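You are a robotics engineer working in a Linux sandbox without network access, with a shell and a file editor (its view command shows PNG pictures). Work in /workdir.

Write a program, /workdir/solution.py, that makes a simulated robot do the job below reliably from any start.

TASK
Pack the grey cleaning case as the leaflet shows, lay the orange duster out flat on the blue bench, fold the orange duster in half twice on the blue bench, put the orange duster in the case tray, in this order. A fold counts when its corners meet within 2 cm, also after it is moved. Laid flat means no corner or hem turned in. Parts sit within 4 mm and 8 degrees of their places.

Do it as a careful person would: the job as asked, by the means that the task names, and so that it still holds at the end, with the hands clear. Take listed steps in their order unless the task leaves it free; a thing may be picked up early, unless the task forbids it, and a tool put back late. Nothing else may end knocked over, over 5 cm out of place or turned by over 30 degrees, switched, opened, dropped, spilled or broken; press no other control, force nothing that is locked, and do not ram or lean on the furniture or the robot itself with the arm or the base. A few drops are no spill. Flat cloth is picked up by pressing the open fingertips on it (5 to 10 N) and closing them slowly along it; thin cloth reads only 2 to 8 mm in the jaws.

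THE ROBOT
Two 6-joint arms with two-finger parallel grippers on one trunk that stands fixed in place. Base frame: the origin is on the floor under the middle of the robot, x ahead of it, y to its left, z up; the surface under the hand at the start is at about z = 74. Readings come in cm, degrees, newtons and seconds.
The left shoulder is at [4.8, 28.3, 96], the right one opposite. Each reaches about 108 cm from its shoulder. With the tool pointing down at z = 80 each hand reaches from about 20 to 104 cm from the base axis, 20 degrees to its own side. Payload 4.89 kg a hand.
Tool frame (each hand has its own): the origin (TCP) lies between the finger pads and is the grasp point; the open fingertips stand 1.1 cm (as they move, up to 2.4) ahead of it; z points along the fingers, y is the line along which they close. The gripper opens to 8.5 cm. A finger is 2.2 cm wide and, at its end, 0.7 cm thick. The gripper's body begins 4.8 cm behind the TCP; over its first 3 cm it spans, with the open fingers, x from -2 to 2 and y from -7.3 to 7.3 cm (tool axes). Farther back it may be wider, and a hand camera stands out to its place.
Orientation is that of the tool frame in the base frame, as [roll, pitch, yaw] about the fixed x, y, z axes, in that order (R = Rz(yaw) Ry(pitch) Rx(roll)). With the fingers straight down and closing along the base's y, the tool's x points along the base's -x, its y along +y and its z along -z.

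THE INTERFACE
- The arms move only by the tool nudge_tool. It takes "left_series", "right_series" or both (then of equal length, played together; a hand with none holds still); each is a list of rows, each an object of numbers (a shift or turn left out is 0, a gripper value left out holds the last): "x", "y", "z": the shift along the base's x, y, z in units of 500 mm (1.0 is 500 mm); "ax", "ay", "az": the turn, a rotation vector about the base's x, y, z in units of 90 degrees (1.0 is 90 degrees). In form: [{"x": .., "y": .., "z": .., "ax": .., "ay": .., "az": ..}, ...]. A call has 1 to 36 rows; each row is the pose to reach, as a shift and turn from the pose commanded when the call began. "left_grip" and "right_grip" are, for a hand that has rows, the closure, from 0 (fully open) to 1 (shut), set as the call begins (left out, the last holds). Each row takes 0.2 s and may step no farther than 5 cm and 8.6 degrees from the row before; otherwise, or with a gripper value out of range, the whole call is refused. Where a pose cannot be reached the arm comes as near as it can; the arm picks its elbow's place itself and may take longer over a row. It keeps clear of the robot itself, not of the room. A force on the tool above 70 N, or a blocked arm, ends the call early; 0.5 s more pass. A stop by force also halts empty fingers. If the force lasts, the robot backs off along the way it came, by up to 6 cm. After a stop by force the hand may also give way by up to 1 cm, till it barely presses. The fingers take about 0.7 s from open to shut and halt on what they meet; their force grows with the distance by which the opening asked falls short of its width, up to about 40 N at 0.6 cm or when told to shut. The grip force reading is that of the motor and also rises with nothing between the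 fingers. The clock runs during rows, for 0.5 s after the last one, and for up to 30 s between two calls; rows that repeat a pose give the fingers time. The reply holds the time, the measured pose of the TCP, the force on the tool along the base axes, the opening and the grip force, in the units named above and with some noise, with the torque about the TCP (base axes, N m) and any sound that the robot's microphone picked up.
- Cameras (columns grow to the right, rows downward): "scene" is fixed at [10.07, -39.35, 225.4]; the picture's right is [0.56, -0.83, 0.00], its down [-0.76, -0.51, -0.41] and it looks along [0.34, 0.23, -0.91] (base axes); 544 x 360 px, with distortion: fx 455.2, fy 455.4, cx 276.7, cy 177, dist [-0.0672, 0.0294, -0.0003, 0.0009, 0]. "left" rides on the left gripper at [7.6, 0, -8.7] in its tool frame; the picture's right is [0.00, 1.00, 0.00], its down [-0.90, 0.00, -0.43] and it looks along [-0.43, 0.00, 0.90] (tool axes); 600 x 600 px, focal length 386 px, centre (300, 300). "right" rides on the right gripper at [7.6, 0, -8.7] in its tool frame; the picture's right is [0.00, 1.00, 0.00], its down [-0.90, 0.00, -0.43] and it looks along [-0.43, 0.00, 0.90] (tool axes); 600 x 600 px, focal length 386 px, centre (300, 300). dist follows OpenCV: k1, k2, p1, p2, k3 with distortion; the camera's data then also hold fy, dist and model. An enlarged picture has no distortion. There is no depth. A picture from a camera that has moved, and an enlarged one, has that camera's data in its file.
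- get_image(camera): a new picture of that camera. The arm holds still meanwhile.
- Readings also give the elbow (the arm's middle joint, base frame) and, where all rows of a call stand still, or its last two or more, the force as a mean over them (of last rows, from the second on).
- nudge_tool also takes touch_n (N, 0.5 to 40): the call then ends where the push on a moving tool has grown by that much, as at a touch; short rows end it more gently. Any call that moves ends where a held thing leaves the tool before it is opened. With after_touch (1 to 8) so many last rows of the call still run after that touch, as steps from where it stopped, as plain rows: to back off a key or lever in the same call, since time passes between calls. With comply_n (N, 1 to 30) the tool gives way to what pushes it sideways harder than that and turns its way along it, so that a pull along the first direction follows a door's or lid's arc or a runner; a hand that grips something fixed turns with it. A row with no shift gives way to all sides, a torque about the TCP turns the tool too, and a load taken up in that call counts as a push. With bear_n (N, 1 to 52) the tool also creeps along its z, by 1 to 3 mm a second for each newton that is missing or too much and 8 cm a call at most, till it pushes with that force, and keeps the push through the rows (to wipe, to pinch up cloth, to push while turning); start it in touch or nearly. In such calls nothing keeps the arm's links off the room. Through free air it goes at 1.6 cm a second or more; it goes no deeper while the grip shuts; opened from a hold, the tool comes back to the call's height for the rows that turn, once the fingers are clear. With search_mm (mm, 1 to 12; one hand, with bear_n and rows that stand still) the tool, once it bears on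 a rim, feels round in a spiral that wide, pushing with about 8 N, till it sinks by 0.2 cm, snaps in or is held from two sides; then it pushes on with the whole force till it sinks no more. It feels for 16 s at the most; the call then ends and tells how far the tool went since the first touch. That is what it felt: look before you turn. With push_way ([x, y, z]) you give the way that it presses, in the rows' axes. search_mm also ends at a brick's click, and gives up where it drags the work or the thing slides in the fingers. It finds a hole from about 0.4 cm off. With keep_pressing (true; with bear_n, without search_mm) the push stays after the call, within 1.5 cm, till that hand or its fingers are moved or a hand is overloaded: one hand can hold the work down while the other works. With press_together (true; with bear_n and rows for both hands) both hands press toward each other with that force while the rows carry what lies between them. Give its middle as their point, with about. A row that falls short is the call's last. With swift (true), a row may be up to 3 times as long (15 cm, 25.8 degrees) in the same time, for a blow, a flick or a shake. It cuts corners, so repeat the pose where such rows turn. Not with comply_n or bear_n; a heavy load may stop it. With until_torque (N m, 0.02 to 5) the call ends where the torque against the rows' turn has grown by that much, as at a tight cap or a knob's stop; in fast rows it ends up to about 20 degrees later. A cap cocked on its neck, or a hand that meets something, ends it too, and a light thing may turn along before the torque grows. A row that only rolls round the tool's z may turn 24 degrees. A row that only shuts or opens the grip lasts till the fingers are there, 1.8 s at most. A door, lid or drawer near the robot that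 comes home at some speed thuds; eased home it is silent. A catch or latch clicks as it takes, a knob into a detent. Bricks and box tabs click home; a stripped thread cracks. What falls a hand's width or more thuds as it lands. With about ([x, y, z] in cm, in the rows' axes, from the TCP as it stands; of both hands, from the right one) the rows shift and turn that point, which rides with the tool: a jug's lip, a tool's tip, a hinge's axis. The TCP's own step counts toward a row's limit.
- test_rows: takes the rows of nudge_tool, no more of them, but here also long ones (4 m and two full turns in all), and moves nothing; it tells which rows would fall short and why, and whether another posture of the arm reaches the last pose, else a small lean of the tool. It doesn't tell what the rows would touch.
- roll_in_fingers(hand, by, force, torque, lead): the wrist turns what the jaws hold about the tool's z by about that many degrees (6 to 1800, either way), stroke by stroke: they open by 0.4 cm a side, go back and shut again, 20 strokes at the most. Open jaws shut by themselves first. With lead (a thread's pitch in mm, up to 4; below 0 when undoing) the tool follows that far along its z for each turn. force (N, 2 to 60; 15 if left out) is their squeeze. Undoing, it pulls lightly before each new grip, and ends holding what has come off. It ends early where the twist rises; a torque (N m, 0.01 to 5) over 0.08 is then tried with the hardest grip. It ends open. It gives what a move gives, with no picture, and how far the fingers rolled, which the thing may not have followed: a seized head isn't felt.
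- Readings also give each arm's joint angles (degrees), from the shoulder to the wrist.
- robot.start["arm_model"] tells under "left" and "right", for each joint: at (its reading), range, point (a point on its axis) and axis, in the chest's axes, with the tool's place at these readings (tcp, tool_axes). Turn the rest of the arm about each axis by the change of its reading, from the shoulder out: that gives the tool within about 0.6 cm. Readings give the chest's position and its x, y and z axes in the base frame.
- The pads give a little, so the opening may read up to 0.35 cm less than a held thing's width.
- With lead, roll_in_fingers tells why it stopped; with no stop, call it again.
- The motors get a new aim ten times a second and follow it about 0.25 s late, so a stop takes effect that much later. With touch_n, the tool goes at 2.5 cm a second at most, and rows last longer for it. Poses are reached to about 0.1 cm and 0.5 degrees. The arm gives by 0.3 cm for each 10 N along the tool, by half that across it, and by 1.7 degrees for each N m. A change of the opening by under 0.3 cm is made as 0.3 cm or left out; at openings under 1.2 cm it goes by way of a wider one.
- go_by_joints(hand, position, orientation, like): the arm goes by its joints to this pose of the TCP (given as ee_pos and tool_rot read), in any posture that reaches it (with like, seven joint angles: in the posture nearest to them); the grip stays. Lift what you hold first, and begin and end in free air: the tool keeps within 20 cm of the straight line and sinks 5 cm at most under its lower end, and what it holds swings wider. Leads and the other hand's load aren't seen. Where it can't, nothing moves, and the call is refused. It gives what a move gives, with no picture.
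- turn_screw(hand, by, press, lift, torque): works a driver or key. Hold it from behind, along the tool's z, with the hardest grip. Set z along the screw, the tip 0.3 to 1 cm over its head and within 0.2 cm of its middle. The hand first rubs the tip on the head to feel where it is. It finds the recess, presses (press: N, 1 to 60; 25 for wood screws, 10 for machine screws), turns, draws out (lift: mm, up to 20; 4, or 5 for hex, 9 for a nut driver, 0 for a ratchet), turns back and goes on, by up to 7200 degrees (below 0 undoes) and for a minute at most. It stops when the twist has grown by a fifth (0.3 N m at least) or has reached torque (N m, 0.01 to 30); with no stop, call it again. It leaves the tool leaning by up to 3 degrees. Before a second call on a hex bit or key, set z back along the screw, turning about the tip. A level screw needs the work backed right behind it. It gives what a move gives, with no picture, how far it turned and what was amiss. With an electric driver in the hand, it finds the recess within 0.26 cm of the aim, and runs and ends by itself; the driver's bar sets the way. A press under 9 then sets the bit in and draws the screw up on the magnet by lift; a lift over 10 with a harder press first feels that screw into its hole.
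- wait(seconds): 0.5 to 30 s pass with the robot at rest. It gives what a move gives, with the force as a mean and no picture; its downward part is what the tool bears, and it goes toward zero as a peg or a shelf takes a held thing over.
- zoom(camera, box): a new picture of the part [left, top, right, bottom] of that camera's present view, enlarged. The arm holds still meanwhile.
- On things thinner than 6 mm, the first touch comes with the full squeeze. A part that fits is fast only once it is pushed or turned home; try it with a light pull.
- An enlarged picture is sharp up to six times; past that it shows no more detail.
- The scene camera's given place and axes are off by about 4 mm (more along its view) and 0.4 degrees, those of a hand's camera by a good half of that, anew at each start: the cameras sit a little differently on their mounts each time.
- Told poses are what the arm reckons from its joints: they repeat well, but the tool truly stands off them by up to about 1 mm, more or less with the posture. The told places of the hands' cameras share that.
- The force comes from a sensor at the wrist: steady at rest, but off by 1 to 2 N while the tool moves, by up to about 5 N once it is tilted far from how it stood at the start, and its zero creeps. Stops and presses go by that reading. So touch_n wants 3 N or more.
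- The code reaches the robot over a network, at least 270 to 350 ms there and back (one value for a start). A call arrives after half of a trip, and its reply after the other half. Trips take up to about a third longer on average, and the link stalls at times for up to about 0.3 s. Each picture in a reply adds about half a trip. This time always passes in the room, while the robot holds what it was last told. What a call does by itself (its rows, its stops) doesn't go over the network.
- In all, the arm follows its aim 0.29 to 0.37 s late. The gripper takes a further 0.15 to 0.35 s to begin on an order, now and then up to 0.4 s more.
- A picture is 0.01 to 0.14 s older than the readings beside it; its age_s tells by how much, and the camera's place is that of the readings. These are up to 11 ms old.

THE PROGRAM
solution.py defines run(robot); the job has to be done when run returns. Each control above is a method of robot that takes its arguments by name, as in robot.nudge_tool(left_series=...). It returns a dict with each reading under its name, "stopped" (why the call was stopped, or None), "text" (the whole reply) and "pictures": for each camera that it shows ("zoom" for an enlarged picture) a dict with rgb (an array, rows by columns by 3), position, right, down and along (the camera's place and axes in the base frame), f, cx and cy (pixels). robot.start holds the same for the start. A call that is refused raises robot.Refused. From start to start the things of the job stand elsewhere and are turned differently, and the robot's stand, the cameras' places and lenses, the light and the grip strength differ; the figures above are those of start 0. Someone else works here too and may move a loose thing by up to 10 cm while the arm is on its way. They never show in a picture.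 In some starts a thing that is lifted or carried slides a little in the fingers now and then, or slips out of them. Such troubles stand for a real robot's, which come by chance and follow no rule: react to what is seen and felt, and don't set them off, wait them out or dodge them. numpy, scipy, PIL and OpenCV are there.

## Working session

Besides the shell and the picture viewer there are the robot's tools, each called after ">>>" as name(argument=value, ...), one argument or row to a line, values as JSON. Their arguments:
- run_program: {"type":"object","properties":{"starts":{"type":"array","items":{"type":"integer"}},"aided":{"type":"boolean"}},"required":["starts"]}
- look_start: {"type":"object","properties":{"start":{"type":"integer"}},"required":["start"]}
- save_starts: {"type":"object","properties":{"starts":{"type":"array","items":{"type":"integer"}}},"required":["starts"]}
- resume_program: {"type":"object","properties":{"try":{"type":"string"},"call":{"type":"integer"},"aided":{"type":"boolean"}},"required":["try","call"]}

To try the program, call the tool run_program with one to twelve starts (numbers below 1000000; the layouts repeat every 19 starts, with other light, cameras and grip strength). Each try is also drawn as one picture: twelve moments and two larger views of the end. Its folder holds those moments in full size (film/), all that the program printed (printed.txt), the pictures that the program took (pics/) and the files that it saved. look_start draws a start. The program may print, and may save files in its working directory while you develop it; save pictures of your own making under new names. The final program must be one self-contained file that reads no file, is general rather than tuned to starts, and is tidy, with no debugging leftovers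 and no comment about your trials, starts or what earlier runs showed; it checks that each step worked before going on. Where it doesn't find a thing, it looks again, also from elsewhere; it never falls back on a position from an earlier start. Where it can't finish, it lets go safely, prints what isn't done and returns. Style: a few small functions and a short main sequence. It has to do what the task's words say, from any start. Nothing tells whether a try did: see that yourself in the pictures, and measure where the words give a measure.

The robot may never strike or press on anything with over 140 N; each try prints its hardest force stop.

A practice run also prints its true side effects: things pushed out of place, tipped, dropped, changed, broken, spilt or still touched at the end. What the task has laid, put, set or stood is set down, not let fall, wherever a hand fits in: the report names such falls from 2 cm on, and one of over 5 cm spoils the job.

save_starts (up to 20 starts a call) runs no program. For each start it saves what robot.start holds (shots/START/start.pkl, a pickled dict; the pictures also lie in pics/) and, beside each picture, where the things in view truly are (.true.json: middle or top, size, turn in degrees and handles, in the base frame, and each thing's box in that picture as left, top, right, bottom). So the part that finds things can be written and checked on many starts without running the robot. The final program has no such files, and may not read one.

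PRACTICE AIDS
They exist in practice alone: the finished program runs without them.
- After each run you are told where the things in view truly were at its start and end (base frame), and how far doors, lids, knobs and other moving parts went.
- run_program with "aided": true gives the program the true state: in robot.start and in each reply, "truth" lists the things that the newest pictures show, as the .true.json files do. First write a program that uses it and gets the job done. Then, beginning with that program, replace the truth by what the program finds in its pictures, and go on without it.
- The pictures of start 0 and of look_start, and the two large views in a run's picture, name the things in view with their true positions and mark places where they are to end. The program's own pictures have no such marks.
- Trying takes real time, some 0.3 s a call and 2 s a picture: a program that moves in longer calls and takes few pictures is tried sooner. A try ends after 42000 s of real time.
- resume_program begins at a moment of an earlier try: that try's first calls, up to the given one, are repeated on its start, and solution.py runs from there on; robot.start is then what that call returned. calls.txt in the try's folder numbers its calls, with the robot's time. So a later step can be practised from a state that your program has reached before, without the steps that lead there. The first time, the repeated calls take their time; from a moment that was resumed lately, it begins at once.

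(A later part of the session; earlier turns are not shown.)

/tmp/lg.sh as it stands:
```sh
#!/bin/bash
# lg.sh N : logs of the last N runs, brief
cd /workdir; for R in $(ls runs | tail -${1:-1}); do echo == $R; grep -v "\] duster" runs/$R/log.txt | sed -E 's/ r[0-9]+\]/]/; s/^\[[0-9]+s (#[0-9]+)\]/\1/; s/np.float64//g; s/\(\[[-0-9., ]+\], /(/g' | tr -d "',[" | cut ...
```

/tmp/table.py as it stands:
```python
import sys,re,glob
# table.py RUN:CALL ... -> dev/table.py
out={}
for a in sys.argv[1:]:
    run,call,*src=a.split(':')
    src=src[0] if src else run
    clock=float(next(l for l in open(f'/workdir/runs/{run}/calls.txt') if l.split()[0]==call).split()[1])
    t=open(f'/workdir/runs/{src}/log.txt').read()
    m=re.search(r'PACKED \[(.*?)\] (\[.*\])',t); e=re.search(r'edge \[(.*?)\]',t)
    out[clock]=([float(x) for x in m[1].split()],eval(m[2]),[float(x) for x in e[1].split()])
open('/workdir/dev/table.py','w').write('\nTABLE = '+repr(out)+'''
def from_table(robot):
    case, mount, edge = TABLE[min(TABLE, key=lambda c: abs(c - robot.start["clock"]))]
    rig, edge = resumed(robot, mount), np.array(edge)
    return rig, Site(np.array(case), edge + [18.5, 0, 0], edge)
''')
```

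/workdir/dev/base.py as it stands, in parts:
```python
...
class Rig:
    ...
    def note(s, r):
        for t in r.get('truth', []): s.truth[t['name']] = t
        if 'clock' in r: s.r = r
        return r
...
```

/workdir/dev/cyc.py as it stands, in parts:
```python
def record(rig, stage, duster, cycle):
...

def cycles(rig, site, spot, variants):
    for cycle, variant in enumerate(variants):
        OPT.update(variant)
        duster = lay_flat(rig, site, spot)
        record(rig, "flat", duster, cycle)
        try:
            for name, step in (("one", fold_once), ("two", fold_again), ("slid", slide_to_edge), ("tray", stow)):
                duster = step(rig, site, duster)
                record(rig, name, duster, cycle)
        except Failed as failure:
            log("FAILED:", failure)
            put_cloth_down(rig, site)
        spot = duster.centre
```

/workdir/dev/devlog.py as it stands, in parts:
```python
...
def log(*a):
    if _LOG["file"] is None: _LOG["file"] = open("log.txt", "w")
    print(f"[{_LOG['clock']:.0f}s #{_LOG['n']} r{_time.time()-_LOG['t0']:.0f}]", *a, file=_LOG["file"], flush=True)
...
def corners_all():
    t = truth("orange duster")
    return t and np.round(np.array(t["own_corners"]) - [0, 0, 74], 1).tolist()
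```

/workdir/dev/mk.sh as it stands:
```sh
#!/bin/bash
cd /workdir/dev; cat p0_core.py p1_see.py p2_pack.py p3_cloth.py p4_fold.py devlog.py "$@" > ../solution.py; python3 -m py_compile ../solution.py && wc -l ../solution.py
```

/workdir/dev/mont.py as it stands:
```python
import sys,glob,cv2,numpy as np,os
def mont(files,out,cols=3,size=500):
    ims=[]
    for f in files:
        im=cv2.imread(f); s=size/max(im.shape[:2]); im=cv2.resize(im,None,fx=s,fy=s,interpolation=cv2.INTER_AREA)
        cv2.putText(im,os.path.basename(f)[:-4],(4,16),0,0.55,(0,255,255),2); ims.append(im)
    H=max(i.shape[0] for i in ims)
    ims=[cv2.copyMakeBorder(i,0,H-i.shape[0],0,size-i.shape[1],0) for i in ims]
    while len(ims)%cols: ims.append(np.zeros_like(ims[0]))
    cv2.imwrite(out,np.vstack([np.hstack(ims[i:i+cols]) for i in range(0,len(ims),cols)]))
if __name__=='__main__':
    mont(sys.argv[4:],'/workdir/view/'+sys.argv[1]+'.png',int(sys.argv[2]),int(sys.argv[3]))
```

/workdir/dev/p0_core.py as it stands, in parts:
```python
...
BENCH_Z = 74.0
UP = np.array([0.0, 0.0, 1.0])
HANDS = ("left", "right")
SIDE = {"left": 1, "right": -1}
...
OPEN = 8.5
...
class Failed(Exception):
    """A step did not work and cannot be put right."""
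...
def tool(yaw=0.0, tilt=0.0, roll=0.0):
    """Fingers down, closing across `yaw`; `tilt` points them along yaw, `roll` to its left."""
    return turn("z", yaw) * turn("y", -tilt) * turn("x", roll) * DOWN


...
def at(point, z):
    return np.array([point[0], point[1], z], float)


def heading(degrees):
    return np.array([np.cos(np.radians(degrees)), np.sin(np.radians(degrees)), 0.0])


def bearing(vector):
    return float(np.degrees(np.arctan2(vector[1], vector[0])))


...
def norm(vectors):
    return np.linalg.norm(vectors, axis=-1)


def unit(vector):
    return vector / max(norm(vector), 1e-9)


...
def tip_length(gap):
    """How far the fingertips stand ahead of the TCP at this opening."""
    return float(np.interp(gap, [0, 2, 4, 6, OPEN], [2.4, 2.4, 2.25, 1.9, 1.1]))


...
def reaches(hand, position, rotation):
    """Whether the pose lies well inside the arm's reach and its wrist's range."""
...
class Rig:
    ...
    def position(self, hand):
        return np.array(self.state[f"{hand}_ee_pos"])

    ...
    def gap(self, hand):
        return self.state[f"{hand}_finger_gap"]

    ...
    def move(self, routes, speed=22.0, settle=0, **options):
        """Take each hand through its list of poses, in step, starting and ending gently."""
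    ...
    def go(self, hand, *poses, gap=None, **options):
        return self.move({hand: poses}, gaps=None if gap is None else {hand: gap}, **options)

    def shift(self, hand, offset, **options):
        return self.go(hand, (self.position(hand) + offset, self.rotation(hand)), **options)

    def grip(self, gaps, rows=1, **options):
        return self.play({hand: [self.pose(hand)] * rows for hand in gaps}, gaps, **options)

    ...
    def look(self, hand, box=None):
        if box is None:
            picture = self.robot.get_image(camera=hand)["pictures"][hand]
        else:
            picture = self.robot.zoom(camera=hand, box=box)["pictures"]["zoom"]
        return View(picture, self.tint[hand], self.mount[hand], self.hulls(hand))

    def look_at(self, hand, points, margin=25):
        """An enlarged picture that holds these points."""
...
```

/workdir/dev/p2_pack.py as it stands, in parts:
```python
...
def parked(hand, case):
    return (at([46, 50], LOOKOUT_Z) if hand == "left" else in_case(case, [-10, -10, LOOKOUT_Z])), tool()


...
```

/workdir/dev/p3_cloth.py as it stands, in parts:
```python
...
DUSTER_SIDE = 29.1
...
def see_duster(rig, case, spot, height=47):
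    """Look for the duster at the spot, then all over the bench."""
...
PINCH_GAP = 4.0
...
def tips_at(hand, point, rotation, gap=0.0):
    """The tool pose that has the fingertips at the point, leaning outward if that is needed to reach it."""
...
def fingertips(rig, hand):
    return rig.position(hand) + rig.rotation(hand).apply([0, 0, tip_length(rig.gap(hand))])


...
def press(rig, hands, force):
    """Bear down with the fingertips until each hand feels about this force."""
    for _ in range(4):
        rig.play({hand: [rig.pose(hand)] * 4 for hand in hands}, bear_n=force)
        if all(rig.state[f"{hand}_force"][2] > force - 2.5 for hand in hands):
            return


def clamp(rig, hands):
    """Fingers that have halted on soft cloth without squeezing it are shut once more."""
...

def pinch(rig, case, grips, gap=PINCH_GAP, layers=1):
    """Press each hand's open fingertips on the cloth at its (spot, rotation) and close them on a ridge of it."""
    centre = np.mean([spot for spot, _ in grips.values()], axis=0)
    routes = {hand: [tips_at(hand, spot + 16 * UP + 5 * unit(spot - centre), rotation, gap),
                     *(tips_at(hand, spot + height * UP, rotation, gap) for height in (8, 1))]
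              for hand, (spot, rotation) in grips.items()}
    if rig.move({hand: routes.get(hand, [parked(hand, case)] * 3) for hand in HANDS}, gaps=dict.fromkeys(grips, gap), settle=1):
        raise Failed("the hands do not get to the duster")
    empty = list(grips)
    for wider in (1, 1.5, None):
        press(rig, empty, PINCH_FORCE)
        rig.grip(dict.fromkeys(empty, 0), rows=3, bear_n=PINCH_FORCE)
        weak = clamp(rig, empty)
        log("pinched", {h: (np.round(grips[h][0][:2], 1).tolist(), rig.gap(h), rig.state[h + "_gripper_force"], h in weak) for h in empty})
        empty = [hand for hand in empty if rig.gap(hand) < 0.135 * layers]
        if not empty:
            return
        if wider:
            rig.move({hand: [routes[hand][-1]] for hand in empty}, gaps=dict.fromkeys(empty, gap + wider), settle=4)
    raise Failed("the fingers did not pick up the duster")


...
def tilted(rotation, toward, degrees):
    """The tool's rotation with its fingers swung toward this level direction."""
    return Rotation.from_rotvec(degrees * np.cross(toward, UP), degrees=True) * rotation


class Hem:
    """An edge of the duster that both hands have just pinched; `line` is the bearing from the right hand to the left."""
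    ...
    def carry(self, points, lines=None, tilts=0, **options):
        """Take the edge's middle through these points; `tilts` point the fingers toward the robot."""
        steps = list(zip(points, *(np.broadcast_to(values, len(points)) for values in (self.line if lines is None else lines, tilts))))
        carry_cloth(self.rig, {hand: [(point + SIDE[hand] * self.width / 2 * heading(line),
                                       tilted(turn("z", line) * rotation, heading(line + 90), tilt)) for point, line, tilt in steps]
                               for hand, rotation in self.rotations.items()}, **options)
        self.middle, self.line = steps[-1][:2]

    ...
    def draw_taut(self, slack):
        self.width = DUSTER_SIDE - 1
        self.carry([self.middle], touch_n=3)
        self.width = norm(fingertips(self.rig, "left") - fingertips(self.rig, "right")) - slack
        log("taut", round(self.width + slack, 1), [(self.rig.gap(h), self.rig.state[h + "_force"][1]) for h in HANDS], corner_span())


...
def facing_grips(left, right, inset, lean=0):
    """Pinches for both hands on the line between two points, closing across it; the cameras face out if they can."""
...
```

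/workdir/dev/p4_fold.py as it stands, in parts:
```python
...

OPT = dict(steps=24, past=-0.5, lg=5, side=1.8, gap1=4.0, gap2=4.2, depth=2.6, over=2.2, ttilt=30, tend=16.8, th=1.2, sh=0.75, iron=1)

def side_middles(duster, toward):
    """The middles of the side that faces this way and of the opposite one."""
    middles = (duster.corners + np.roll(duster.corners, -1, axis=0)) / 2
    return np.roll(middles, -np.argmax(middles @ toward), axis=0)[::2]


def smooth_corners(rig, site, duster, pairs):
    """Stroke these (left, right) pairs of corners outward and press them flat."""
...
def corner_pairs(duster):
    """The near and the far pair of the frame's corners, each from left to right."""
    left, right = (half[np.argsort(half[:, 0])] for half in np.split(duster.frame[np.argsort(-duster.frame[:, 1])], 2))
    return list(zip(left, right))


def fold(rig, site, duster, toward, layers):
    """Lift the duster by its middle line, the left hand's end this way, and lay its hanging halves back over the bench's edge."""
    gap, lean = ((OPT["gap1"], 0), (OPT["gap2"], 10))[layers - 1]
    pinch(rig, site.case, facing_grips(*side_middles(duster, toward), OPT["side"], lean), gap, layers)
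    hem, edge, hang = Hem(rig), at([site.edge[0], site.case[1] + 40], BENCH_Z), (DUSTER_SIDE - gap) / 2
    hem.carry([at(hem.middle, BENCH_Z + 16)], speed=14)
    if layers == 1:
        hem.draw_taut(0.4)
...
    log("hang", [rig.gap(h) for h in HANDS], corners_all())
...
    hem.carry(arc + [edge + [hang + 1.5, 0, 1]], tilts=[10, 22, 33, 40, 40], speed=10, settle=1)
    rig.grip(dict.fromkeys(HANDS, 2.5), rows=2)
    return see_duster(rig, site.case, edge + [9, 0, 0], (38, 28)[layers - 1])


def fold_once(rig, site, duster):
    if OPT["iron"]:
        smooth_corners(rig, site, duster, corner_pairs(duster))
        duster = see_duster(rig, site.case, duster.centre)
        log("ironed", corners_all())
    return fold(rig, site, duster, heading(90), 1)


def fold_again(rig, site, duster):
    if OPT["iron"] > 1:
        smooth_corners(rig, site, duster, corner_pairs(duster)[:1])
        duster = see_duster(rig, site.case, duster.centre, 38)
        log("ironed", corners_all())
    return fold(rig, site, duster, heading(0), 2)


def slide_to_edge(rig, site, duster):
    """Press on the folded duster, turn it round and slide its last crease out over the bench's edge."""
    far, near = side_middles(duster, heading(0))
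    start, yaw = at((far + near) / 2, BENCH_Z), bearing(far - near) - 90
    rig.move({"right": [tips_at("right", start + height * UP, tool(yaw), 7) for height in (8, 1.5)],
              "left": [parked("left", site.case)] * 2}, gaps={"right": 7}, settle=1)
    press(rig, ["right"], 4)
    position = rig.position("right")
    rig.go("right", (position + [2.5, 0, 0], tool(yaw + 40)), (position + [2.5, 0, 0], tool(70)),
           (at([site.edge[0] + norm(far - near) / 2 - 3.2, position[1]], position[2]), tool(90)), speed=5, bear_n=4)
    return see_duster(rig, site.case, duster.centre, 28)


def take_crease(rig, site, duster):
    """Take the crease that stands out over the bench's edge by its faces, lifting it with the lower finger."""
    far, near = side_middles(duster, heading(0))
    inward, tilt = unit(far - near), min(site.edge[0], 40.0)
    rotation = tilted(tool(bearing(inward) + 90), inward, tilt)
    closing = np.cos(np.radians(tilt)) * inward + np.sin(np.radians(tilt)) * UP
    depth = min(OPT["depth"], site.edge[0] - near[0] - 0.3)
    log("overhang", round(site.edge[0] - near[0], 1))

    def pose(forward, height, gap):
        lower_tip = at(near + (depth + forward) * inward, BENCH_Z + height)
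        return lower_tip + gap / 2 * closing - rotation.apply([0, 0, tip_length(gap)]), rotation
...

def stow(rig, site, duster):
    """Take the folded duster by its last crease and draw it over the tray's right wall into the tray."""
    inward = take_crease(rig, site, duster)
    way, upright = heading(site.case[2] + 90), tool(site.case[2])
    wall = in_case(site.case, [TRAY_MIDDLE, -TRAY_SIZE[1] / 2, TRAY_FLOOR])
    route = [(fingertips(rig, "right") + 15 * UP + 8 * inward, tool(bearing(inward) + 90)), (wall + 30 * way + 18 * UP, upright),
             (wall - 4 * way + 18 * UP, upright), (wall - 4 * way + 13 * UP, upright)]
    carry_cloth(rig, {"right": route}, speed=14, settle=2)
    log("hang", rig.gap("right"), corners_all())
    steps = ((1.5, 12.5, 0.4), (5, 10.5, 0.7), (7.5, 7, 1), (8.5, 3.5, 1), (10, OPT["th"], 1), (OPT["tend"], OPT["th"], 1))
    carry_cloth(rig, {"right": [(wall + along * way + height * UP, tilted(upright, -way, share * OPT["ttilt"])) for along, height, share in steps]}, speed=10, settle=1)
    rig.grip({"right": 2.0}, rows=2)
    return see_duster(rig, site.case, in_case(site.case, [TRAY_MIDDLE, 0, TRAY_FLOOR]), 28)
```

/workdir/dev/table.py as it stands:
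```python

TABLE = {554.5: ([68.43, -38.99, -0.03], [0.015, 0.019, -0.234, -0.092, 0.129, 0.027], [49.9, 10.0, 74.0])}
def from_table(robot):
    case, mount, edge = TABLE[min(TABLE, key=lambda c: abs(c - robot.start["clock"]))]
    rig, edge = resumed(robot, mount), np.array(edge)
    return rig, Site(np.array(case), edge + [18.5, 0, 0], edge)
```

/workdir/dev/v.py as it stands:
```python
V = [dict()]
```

View /workdir/view/a.png

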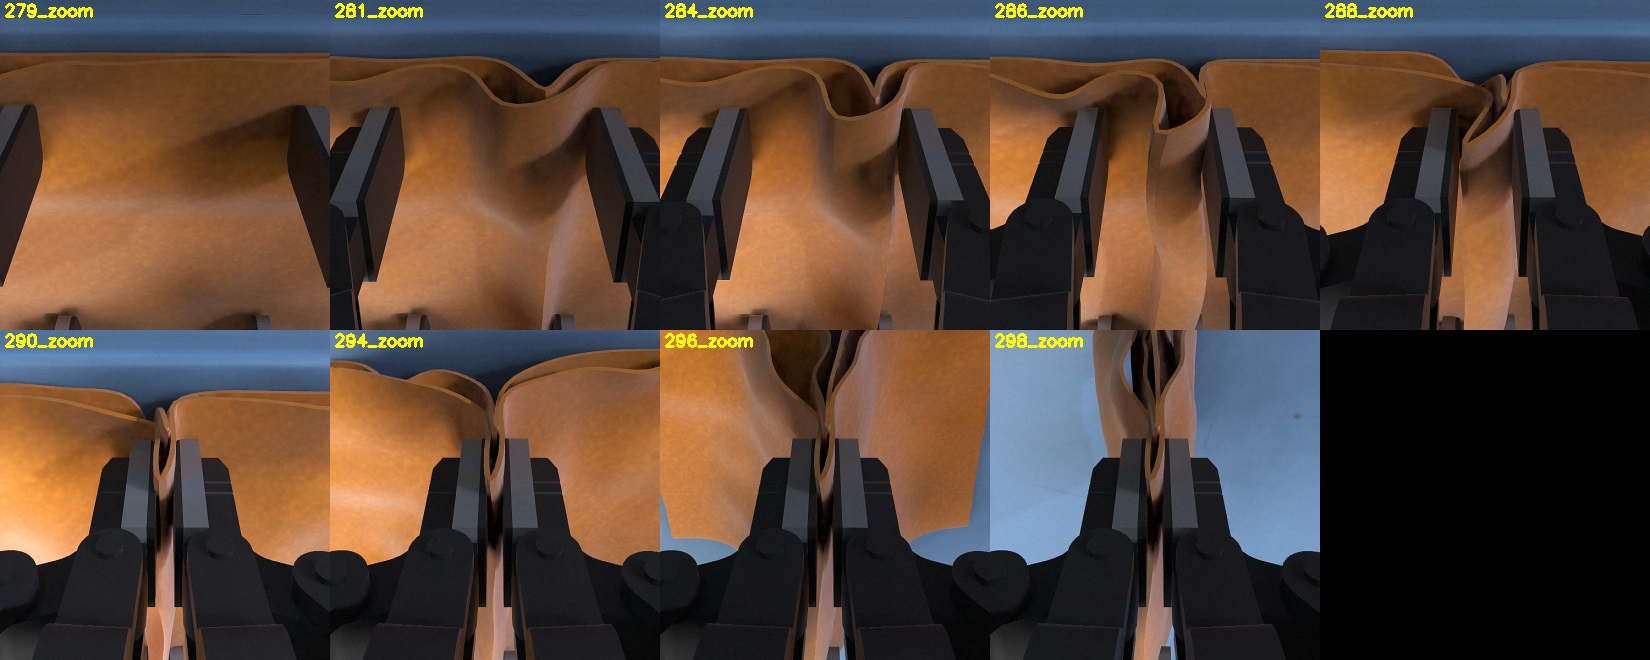

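```bash
cd /workdir/dev; cat > x11.py <<'EOF'

def peek(rig, note, hand="right"):
    rig.look_at(hand, [at(fingertips(rig, hand), min(fingertips(rig, hand)[2], 74.5) if note[0] != "l" else fingertips(rig, hand)[2]) + [0, 0, 1.0]], 130)
    log(note, [(rig.gap(h), rig.state[h + "_gripper_force"], rig.state[h + "_force"][2], round(fingertips(rig, h)[2] - 74, 2)) for h in HANDS], corners_all())

def run(robot):
    rig, site = from_table(robot)
    duster = see_duster(rig, site.case, site.edge + [9, -9, 0], 38)
    grips = facing_grips(*side_middles(duster, heading(0)), 1.8, 10)
    centre = np.mean([spot for spot, _ in grips.values()], axis=0)
    rig.move({hand: [tips_at(hand, spot + 16 * UP + 5 * unit(spot - centre), rotation, GAP[hand]), *(tips_at(hand, spot + height * UP, rotation, GAP[hand]) for height in (8, 1 if hand == "left" else 3.5))]
              for hand, (spot, rotation) in grips.items()}, gaps=GAP, settle=1)
    press(rig, ["left"], 8)
    rig.grip({"left": 3}, rows=2, bear_n=8); peek(rig, "half", "left")
    rig.grip({"left": 0}, rows=3, bear_n=8); clamp(rig, ["left"]); peek(rig, "shut", "left"); peek(rig, "shut")
    if LIFT:
        rig.shift("left", LIFT * UP, speed=8); peek(rig, "up")
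    rig.shift("right", -2.5 * UP)
    press(rig, ["right"], 8); peek(rig, "pressed")
    for g in (3, 0):
        rig.grip({"right": g}, rows=3, bear_n=8); peek(rig, f"gap {g}")
    clamp(rig, HANDS)
    hem = Hem(rig)
    for h in (6, 16):
        hem.carry([at(hem.middle, BENCH_Z + h)], speed=10, settle=1); peek(rig, f"lift {h}")
GAP, LIFT = dict(left=6.5, right=5.5), 2.5
EOF
./mk.sh cyc.py table.py x11.py
```

```text
1603 ../solution.py
```

>>> resume_program(
  try="057_start34",
  call=227,
  aided=true,
)

```text
start 34: the program ran to its end; ended at 597 s after 24 calls; force stops 0; side effects: ck cloth is still touched; picture: runs/059_start34/film.png
truly, at the start (base frame, cm): contact cleaner can middle [67.4, -4.0, 80.2], turned 37.0 degrees; swab tube middle [68.7, 8.8, 78.4], turned 114.0 degrees; polish jar middle [58.1, 38.5, 76.7], turned 47.0 degrees; dusting brush middle [56.8, 18.7, 74.8], turned -98.0 degrees; spirit bottle middle [69.2, 31.4, 78.1], turned -158.0 degrees; dial oil vial middle [67.0, 13.5, 77.9], turned -61.0 degrees; orange duster middle [81.1, 23.1, 75.9], its own corners [[77.1, 23.9, 74.1], [84.1, 16.5, 74.1], [77.0, 20.4, 79.8], [84.5, 35.8, 74.5]], 23% lying open; blue bench top [84.8, -8.5, 74.0], turned -90.0 degrees; case tray top [64.7, -39.0, 74.4], turned -90.0 degrees; grey cleaning case middle [68.3, -39.0, 75.8], turned -90.0 degrees
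truly, at the end (base frame, cm): contact cleaner can middle [78.7, -29.3, 80.8], turned 36.0 degrees; swab tube middle [78.7, -34.0, 79.0], turned 113.0 degrees; polish jar middle [78.7, -38.2, 77.4], turned 46.0 degrees; dusting brush middle [78.7, -42.3, 80.7], turned -90.0 degrees; spirit bottle middle [78.7, -45.8, 78.7], turned -158.0 degrees; dial oil vial middle [78.7, -49.5, 78.5], turned -60.0 degrees; orange duster middle [59.4, 1.1, 83.7], its own corners [[51.5, 2.4, 77.9], [53.3, -0.8, 77.0], [57.9, -2.7, 74.1], [58.2, 2.7, 74.2]], 10% lying open; blue bench top [84.8, -8.5, 74.0], turned -90.0 degrees; case tray top [64.7, -39.0, 74.4], turned -90.0 degrees; grey cleaning case middle [68.3, -39.0, 75.8], turned -90.0 degrees
```

```bash
/tmp/lg.sh 1 200; cd /workdir; R=$(ls runs | tail -1); python3 dev/mont.py a 5 330 $(ls runs/$R/pics/*zoom.png | tail -9)
```

```text
== 059_start34
#8 half (3.0 1.6 7.9 (0.39)) (5.53 0.0 -0.1 (3.77))] 52.4 15.9 0.5] 52.2 -13.3 0.8] 52.5 -13.9 0.1] 52.1 15.5 0.1]]
#10 shut (0.6 15.0 8.6 (0.39)) (5.53 0.1 0.1 (3.77))] 53.3 15.3 0.5] 54.2 -13.3 0.8] 54.6 -13.8 0.1] 53.0 14.9 0.1]]
#11 shut (0.6 15.0 8.6 (0.39)) (5.53 0.1 0.1 (3.77))] 53.3 15.3 0.5] 54.2 -13.3 0.8] 54.6 -13.8 0.1] 53.0 14.9 0.1]]
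#13 up (0.6 15.4 -0.7 (2.55)) (5.53 0.1 0.1 (3.76))] 53.6 15.2 0.5] 54.5 -13.2 0.8] 54.9 -13.7 0.1] 53.3 14.8 0.1]]
#16 pressed (0.6 14.9 -0.4 (2.56)) (5.6 1.6 8.2 (0.44))] 53.8 15.2 0.5] 54.5 -13.2 0.8] 54.9 -13.7 0.1] 53.5 14.8 0.1]]
#18 gap 3 (0.6 15.4 -0.2 (2.56)) (2.8 1.5 8.3 (0.48))] 52.5 13.9 0.5] 53.4 -12.1 0.7] 53.7 -12.7 0.1] 52.2 13.4 0.1]]
#20 gap 0 (0.6 15.0 -0.1 (2.56)) (1.07 30.5 7.9 (0.46))] 51.9 13.3 0.5] 52.6 -11.5 0.7] 53.0 -12.2 0.1] 51.9 13.0 0.1]]
#22 lift 6 (0.6 15.2 -0.6 (6.03)) (1.05 31.0 -0.6 (5.56))] 51.6 11.0 0.3] 53.6 -10.5 0.8] 54.0 -11.2 0.1] 51.6 10.7 0.1]]
#24 lift 16 (0.6 14.7 -0.6 (15.98)) (1.05 30.3 -0.6 (15.96))] 51.5 2.6 3.9] 53.3 -0.8 3.0] 57.9 -2.7 0.1] 58.2 2.9 0.3]]
```

View /workdir/view/a.png

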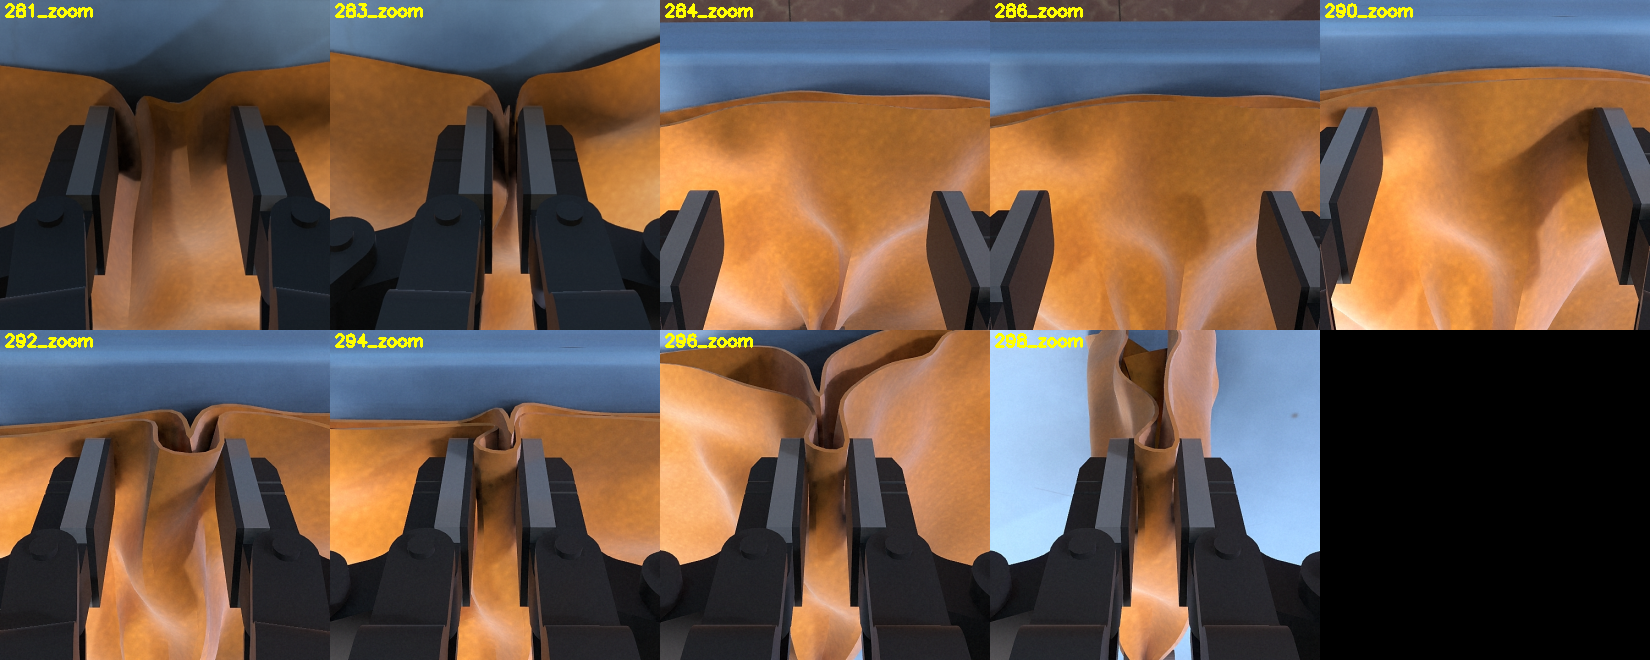

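```bash
cd /workdir; python3 - <<'EOF'
import cv2,numpy as np
fs=['runs/058_start34/pics/281_zoom.png','runs/058_start34/pics/284_zoom.png','runs/058_start34/pics/286_zoom.png','runs/058_start34/pics/288_zoom.png','runs/059_start34/pics/292_zoom.png','runs/059_start34/pics/294_zoom.png']
ims=[]
for f in fs:
    im=cv2.imread(f); h,w=im.shape[:2]; c=im[int(.12*h):int(.5*h),int(.15*w):int(.88*w)]
    ims.append(cv2.convertScaleAbs(cv2.resize(c,(640,330),interpolation=cv2.INTER_CUBIC),alpha=1.5))
cv2.imwrite('view/a.png',np.vstack([np.hstack(ims[i:i+2]) for i in (0,2,4)]))
EOF
```

```text
(no output)
```

View /workdir/view/a.png

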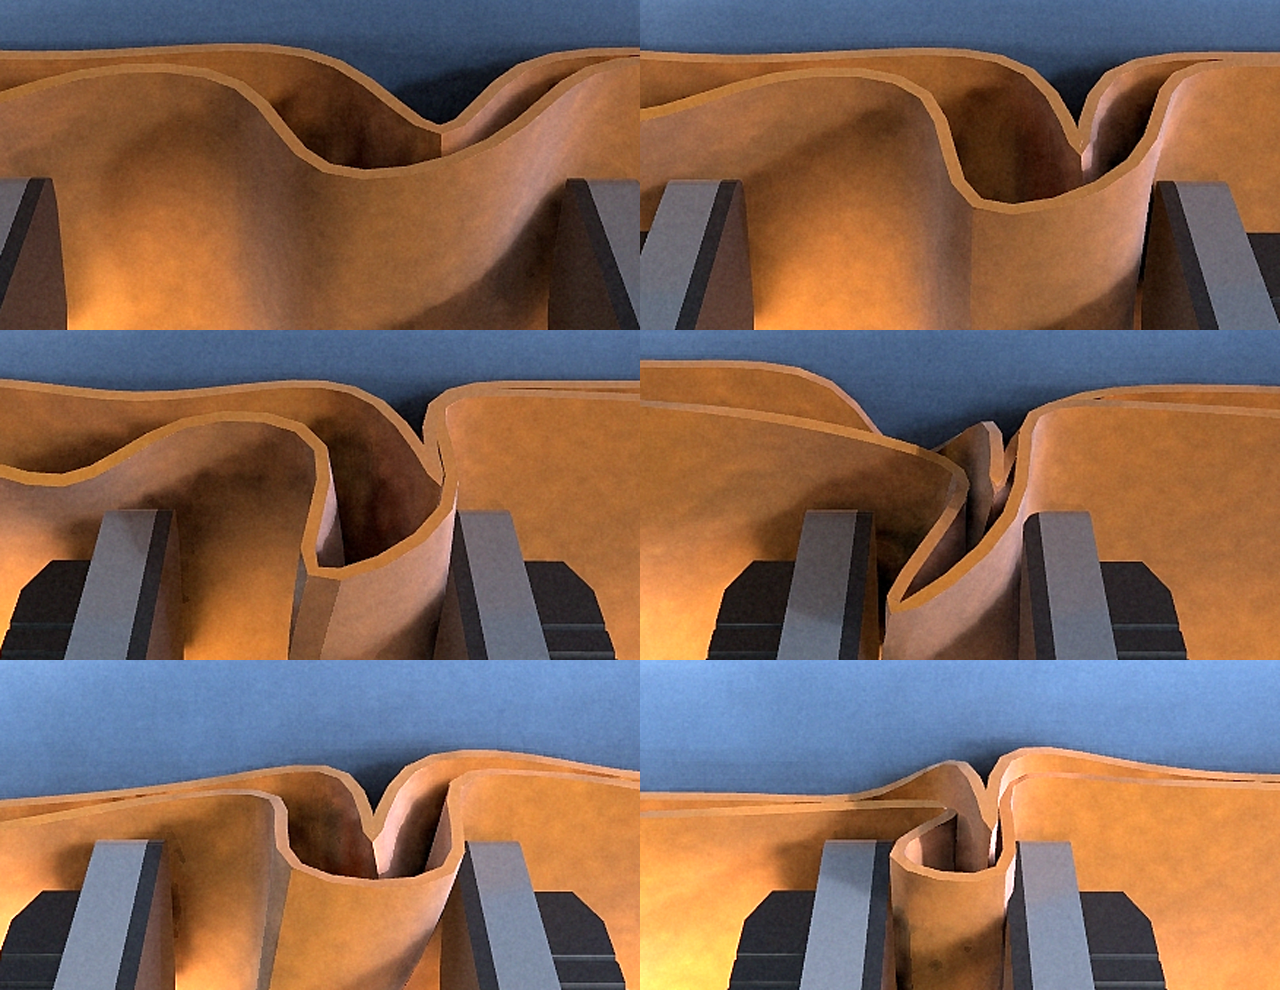

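```bash
cd /workdir/dev; cp p4_fold.py old_p4_c9a.txt; python3 - <<'EOF'
s=open('p3_cloth.py').read()
old=s[s.index('def pinch(rig'):s.index('    empty = list(grips)')]
new='''def reach_down(rig, case, grips, gap):
    """Bring each hand's fingertips to just above its (spot, rotation); returns their poses there."""
    centre = np.mean([spot for spot, _ in grips.values()], axis=0)
    routes = {hand: [tips_at(hand, spot + 16 * UP + 5 * unit(spot - centre), rotation, gap),
                     *(tips_at(hand, spot + height * UP, rotation, gap) for height in (8, 1))]
              for hand, (spot, rotation) in grips.items()}
    if rig.move({hand: routes.get(hand, [parked(hand, case)] * 3) for hand in HANDS}, gaps=dict.fromkeys(grips, gap), settle=1):
        raise Failed("the hands do not get to the duster")
    return {hand: route[-1] for hand, route in routes.items()}


def pinch(rig, case, grips, gap=PINCH_GAP, layers=1):
    """Press each hand's open fingertips on the cloth at its (spot, rotation) and close them on a ridge of it."""
    above = reach_down(rig, case, grips, gap)
'''
s=s.replace(old,new).replace('[routes[hand][-1]] for hand in empty','[above[hand]] for hand in empty')
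open('p3_cloth.py','w').write(s)

s=open('p4_fold.py').read()
a=s.index('def fold(rig'); b=s.index('def stow(')
s=s[:a]+'''def fold_once(rig, site, duster):
    """Lift the duster by its middle line and lay its hanging halves back over the bench's edge."""
    if OPT["iron"]:
        smooth_corners(rig, site, duster, corner_pairs(duster))
        duster = see_duster(rig, site.case, duster.centre)
        log("ironed", corners_all())
    pinch(rig, site.case, facing_grips(*side_middles(duster, heading(90)), OPT["side"]))
    hem, edge, hang = Hem(rig), at([site.edge[0], site.case[1] + 40], BENCH_Z), (DUSTER_SIDE - PINCH_GAP) / 2
    hem.carry([at(hem.middle, BENCH_Z + 16)], speed=14)
    hem.draw_taut(0.4)
    hem.carry([edge + [-3, 0, 16], edge + [-3, 0, hang - OPT["over"]]], 90, settle=2)
    log("hang", [rig.gap(h) for h in HANDS], corners_all())
    arc = [edge + (hang - OPT["over"]) * np.array([np.cos(angle), 0, np.sin(angle)]) for angle in np.radians([80, 55, 35, 18])]
    hem.carry(arc + [edge + [hang + 1.5, 0, 1]], tilts=[10, 22, 33, 40, 40], speed=10, settle=1)
    rig.grip(dict.fromkeys(HANDS, 2.5), rows=2)
    return see_duster(rig, site.case, edge + [9, 0, 0], 38)


def turn_strip(rig, site, duster):
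    """Press on the duster and turn it lengthwise, with one end out over the bench's edge."""
    left, right = side_middles(duster, heading(90))
    reach_down(rig, site.case, facing_grips(left, right, 5.5), 2.5)
    press(rig, HANDS, 4)
    hem = Hem(rig)
    end = at([site.edge[0] + norm(left - right) / 2 - OPT["oh"], max(site.case[1] + 36, 0)], hem.middle[2])
    hem.carry([end + [4.5, 0, 0]] * 5 + [end], [*np.linspace(hem.line, 0, 5), 0], speed=8, bear_n=4)
    return see_duster(rig, site.case, end, 38)


def take_overhang(rig, site, grips, inward, lean=0):
    """Take the duster by its faces at each hand's point of its overhanging edge, lifting that with the lower finger."""
    tilt = min(site.edge[0], 40.0)
    closing = np.cos(np.radians(tilt)) * inward + np.sin(np.radians(tilt)) * UP
    depths = {hand: min(OPT["depth"], site.edge[0] - point[0] - 0.3) for hand, point in grips.items()}
    log("depths", depths)

    def move(steps, gap, **options):
        routes = {hand: [parked(hand, site.case)] * len(steps) for hand in HANDS}
        for hand, point in grips.items():
            rotation = tilted(tool(bearing(inward) - 90 * SIDE[hand], lean), inward, tilt)
            middle = at(point, BENCH_Z) + depths[hand] * inward + gap / 2 * closing - rotation.apply([0, 0, tip_length(gap)])
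            routes[hand] = [(middle + forward * inward + height * UP, rotation) for forward, height in steps]
        if rig.move(routes, gaps=dict.fromkeys(grips, gap), **options):
            raise Failed("the hands do not get to the duster's edge")
        if OPT.get("peek"):
            for hand in grips: rig.look_at(hand, [at(grips[hand], BENCH_Z + 1)], 170)
            log("peek", gap, corners_all())

    low = 1.3 - OPEN * closing[2]
    move([(-1, 14), (-5.5, 4), (-5.5, low), (-1.8, low)], OPEN, settle=1)
    move([(-0.5, -0.4)], OPEN, speed=6)
    for gap in (6, 4, 2.2):
        move([(-0.3, 0)], gap, settle=1)
    move([(0, 0.4)], 0, settle=3)
    log("clamped", [(rig.gap(hand), rig.state[hand + "_gripper_force"]) for hand in grips])
    clamp(rig, grips)
    return np.mean(list(depths.values())), tilt


def fold_again(rig, site, duster):
    """Take the overhanging end by its corners and lay it on the other end."""
    near, far = corner_pairs(duster)
    inward = unit(np.mean(far - near, axis=0))
    across = np.cross(UP, inward)
    depth, tilt = take_overhang(rig, site, {hand: corner - 1.5 * SIDE[hand] * across for hand, corner in zip(HANDS, near)}, inward, 10)
    hem = Hem(rig)
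    start, end = hem.middle, at(far.mean(axis=0) - depth * inward, BENCH_Z)
    back = next(back for back in range(40, -1, -5) if all(
        reaches(hand, end + 6 * SIDE[hand] * across - rotation.apply([0, 0, 2.4]), rotation)
        for hand in HANDS for rotation in [tilted(rig.rotation(hand), -inward, tilt + back)]))
    log("back", back, corners_all())
    path = ((0.1, 4, 0.1), (0.3, 9.5, 0.3), (0.5, 12, 0.5), (0.7, 9.5, 0.8), (0.9, 4, 1))
    hem.carry([at(start + share * (end - start), BENCH_Z + height) for share, height, _ in path], tilts=[turned * (tilt + back) for *_, turned in path], speed=12)
    if OPT.get("peek"):
        for hand in HANDS: rig.look(hand)
    log("above", corners_all())
    hem.carry([end + 0.9 * UP], tilts=tilt + back, speed=6, settle=1)
    log("down", np.round(end, 1), np.round(far, 1).tolist())
    rig.grip(dict.fromkeys(HANDS, 2.0), rows=2)
    return see_duster(rig, site.case, end - 6 * inward, 28)


def press_fold(rig, site, duster):
    near, far = corner_pairs(duster)
    reach_down(rig, site.case, facing_grips(*(near + 1.2 * unit(far[0] - near[0])), 2.0, 10), 0)
    press(rig, HANDS, 8)
    return see_duster(rig, site.case, duster.centre, 28)


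def slide_to_edge(rig, site, duster):
    """Press on the folded duster and slide its last crease out over the bench's edge."""
    far, near = side_middles(duster, heading(0))
    reach_down(rig, site.case, {"right": (near + 5 * unit(far - near), tool(bearing(far - near)))}, 7)
    press(rig, ["right"], 4)
    rig.go("right", (rig.position("right") + [site.edge[0] - 3.2 - near[0], 0, 0], tool()), speed=8, bear_n=4)
    return see_duster(rig, site.case, at([site.edge[0] + 4, near[1]], BENCH_Z), 28)


'''+s[b:]
s=s.replace('''    inward = take_crease(rig, site, duster)
''','''    far, near = side_middles(duster, heading(0))
    inward = unit(far - near)
    take_overhang(rig, site, {"right": near}, inward)
''')
s=s.replace('''    return list(zip(left, right))''','''    return np.stack([left, right], axis=1)''').replace('over=2.2','over=2.2, oh=2.1')
open('p4_fold.py','w').write(s)
s=open('cyc.py').read()
s=s.replace('(("one", fold_once), ("two", fold_again), ("slid", slide_to_edge), ("tray", stow))','STAGES')
s=s.replace('def cycles','STAGES = (("one", fold_once), ("turned", turn_strip), ("two", fold_again), ("pressed", press_fold), ("slid", slide_to_edge), ("tray", stow))\n\ndef cycles')
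open('cyc.py','w').write(s)
EOF
cat > x12.py <<'EOF'

def run(robot):
    rig, site = from_table(robot)
    OPT.update(V[0])
    duster = see_duster(rig, site.case, site.edge + [9, -9, 0], 38)
    try:
        for name, step in STAGES[FIRST:]:
            duster = step(rig, site, duster)
            record(rig, name, duster, 0)
            OPT["peek"] = OPT.get("peek") and name != "two"
    except Failed as failure:
        log("FAILED:", failure)
FIRST = 1
EOF
echo 'V = [dict(peek=1)]' > v.py; ./mk.sh cyc.py table.py x12.py v.py
```

```text
1629 ../solution.py
```

>>> resume_program(
  try="057_start34",
  call=227,
  aided=true,
)

```text
start 34: the program ran to its end; ended at 701 s after 70 calls; force stops 0; side effects: none; picture: runs/060_start34/film.png
truly, at the start (base frame, cm): contact cleaner can middle [67.4, -4.0, 80.2], turned 37.0 degrees; swab tube middle [68.7, 8.8, 78.4], turned 114.0 degrees; polish jar middle [58.1, 38.5, 76.7], turned 47.0 degrees; dusting brush middle [56.8, 18.7, 74.8], turned -98.0 degrees; spirit bottle middle [69.2, 31.4, 78.1], turned -158.0 degrees; dial oil vial middle [67.0, 13.5, 77.9], turned -61.0 degrees; orange duster middle [81.1, 23.1, 75.9], its own corners [[77.1, 23.9, 74.1], [84.1, 16.5, 74.1], [77.0, 20.4, 79.8], [84.5, 35.8, 74.5]], 23% lying open; blue bench top [84.8, -8.5, 74.0], turned -90.0 degrees; case tray top [64.7, -39.0, 74.4], turned -90.0 degrees; grey cleaning case middle [68.3, -39.0, 75.8], turned -90.0 degrees
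truly, at the end (base frame, cm): contact cleaner can middle [78.7, -29.3, 80.8], turned 36.0 degrees; swab tube middle [78.7, -34.0, 79.0], turned 113.0 degrees; polish jar middle [78.7, -38.2, 77.4], turned 46.0 degrees; dusting brush middle [78.7, -42.3, 80.7], turned -90.0 degrees; spirit bottle middle [78.7, -45.8, 78.7], turned -158.0 degrees; dial oil vial middle [78.7, -49.5, 78.5], turned -60.0 degrees; orange duster middle [63.7, -42.0, 75.7], its own corners [[55.8, -39.6, 74.5], [59.1, -44.8, 74.5], [72.1, -45.8, 74.8], [73.1, -45.8, 74.5]], 28% lying open; blue bench top [84.8, -8.5, 74.0], turned -90.0 degrees; case tray top [64.7, -39.0, 74.4], turned -90.0 degrees; grey cleaning case middle [68.3, -39.0, 75.8], turned -90.0 degrees
```

```bash
/tmp/lg.sh 1 200; cd /workdir; R=$(ls runs | tail -1); ls runs/$R/pics/*.png | wc -l; python3 dev/mont.py a 6 270 $(ls runs/$R/pics/*.png | tail -n +7 | head -24)
```

```text
== 060_start34
#13 REC 0 turned 1.3 2 77.5 7.6 0.4] 48.2 7.3 0.7] 47.6 7.0 -0.4] 77.1 7.8 0.1]]
#13 depths {left: (1.9942866818227898) right: (1.8451298702366585)}
#16 peek 8.5 77.5 7.6 0.4] 48.2 7.3 0.7] 47.6 7.0 -0.4] 77.1 7.8 0.1]]
#19 peek 8.5 77.5 7.6 0.4] 48.8 6.9 2.2] 48.0 7.0 1.1] 77.1 7.8 0.1]]
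#22 peek 6 77.5 7.6 0.4] 49.2 6.7 2.5] 48.3 6.8 1.3] 77.1 7.8 0.1]]
#25 peek 4 77.5 7.6 0.4] 49.1 6.7 2.5] 48.2 6.8 1.5] 77.1 7.8 0.1]]
#28 peek 2.2 77.5 7.6 0.4] 49.2 6.6 2.5] 48.2 6.7 1.5] 77.1 7.8 0.1]]
#31 peek 0 77.4 7.8 0.5] 48.7 7.1 1.8] 48.4 6.7 2.0] 76.9 8.0 0.1]]
#31 clamped (0.33 15.0) (0.25 31.0)]
#31 back 30 77.4 7.8 0.5] 48.7 7.1 1.8] 48.4 6.7 2.0] 76.9 8.0 0.1]]
#34 above 77.4 7.8 0.5] 74.1 7.5 5.1] 74.3 7.0 5.7] 76.9 8.0 0.1]]
#35 down 75.8  0.4 74. ] 77.6 7.8 74.2] 77.8 -7.0 74.2]]
#41 REC 0 two 1.2 6 78.5 7.7 0.3] 78.3 7.5 0.5] 78.4 7.1 0.9] 78.1 7.9 0.1]]
#48 REC 0 pressed 1.1 6 78.5 7.7 0.3] 78.3 7.5 0.5] 78.3 7.1 0.9] 78.1 7.9 0.1]]
#56 REC 0 slid 1.0 6 61.4 8.2 0.3] 61.2 8.0 0.5] 61.0 7.7 0.8] 61.0 8.4 0.1]]
#56 depths {right: (2.5205865239420193)}
#62 clamped (0.95 30.6)]
#64 hang 0.25 57.5 -41.0 0.5] 60.3 -45.9 0.5] 69.2 -55.5 0.5] 69.6 -52.3 0.4]]
#70 REC 0 tray 6.2 2 55.8 -39.6 0.5] 59.1 -44.8 0.5] 72.1 -45.8 0.8] 73.1 -45.8 0.5]]
28
```

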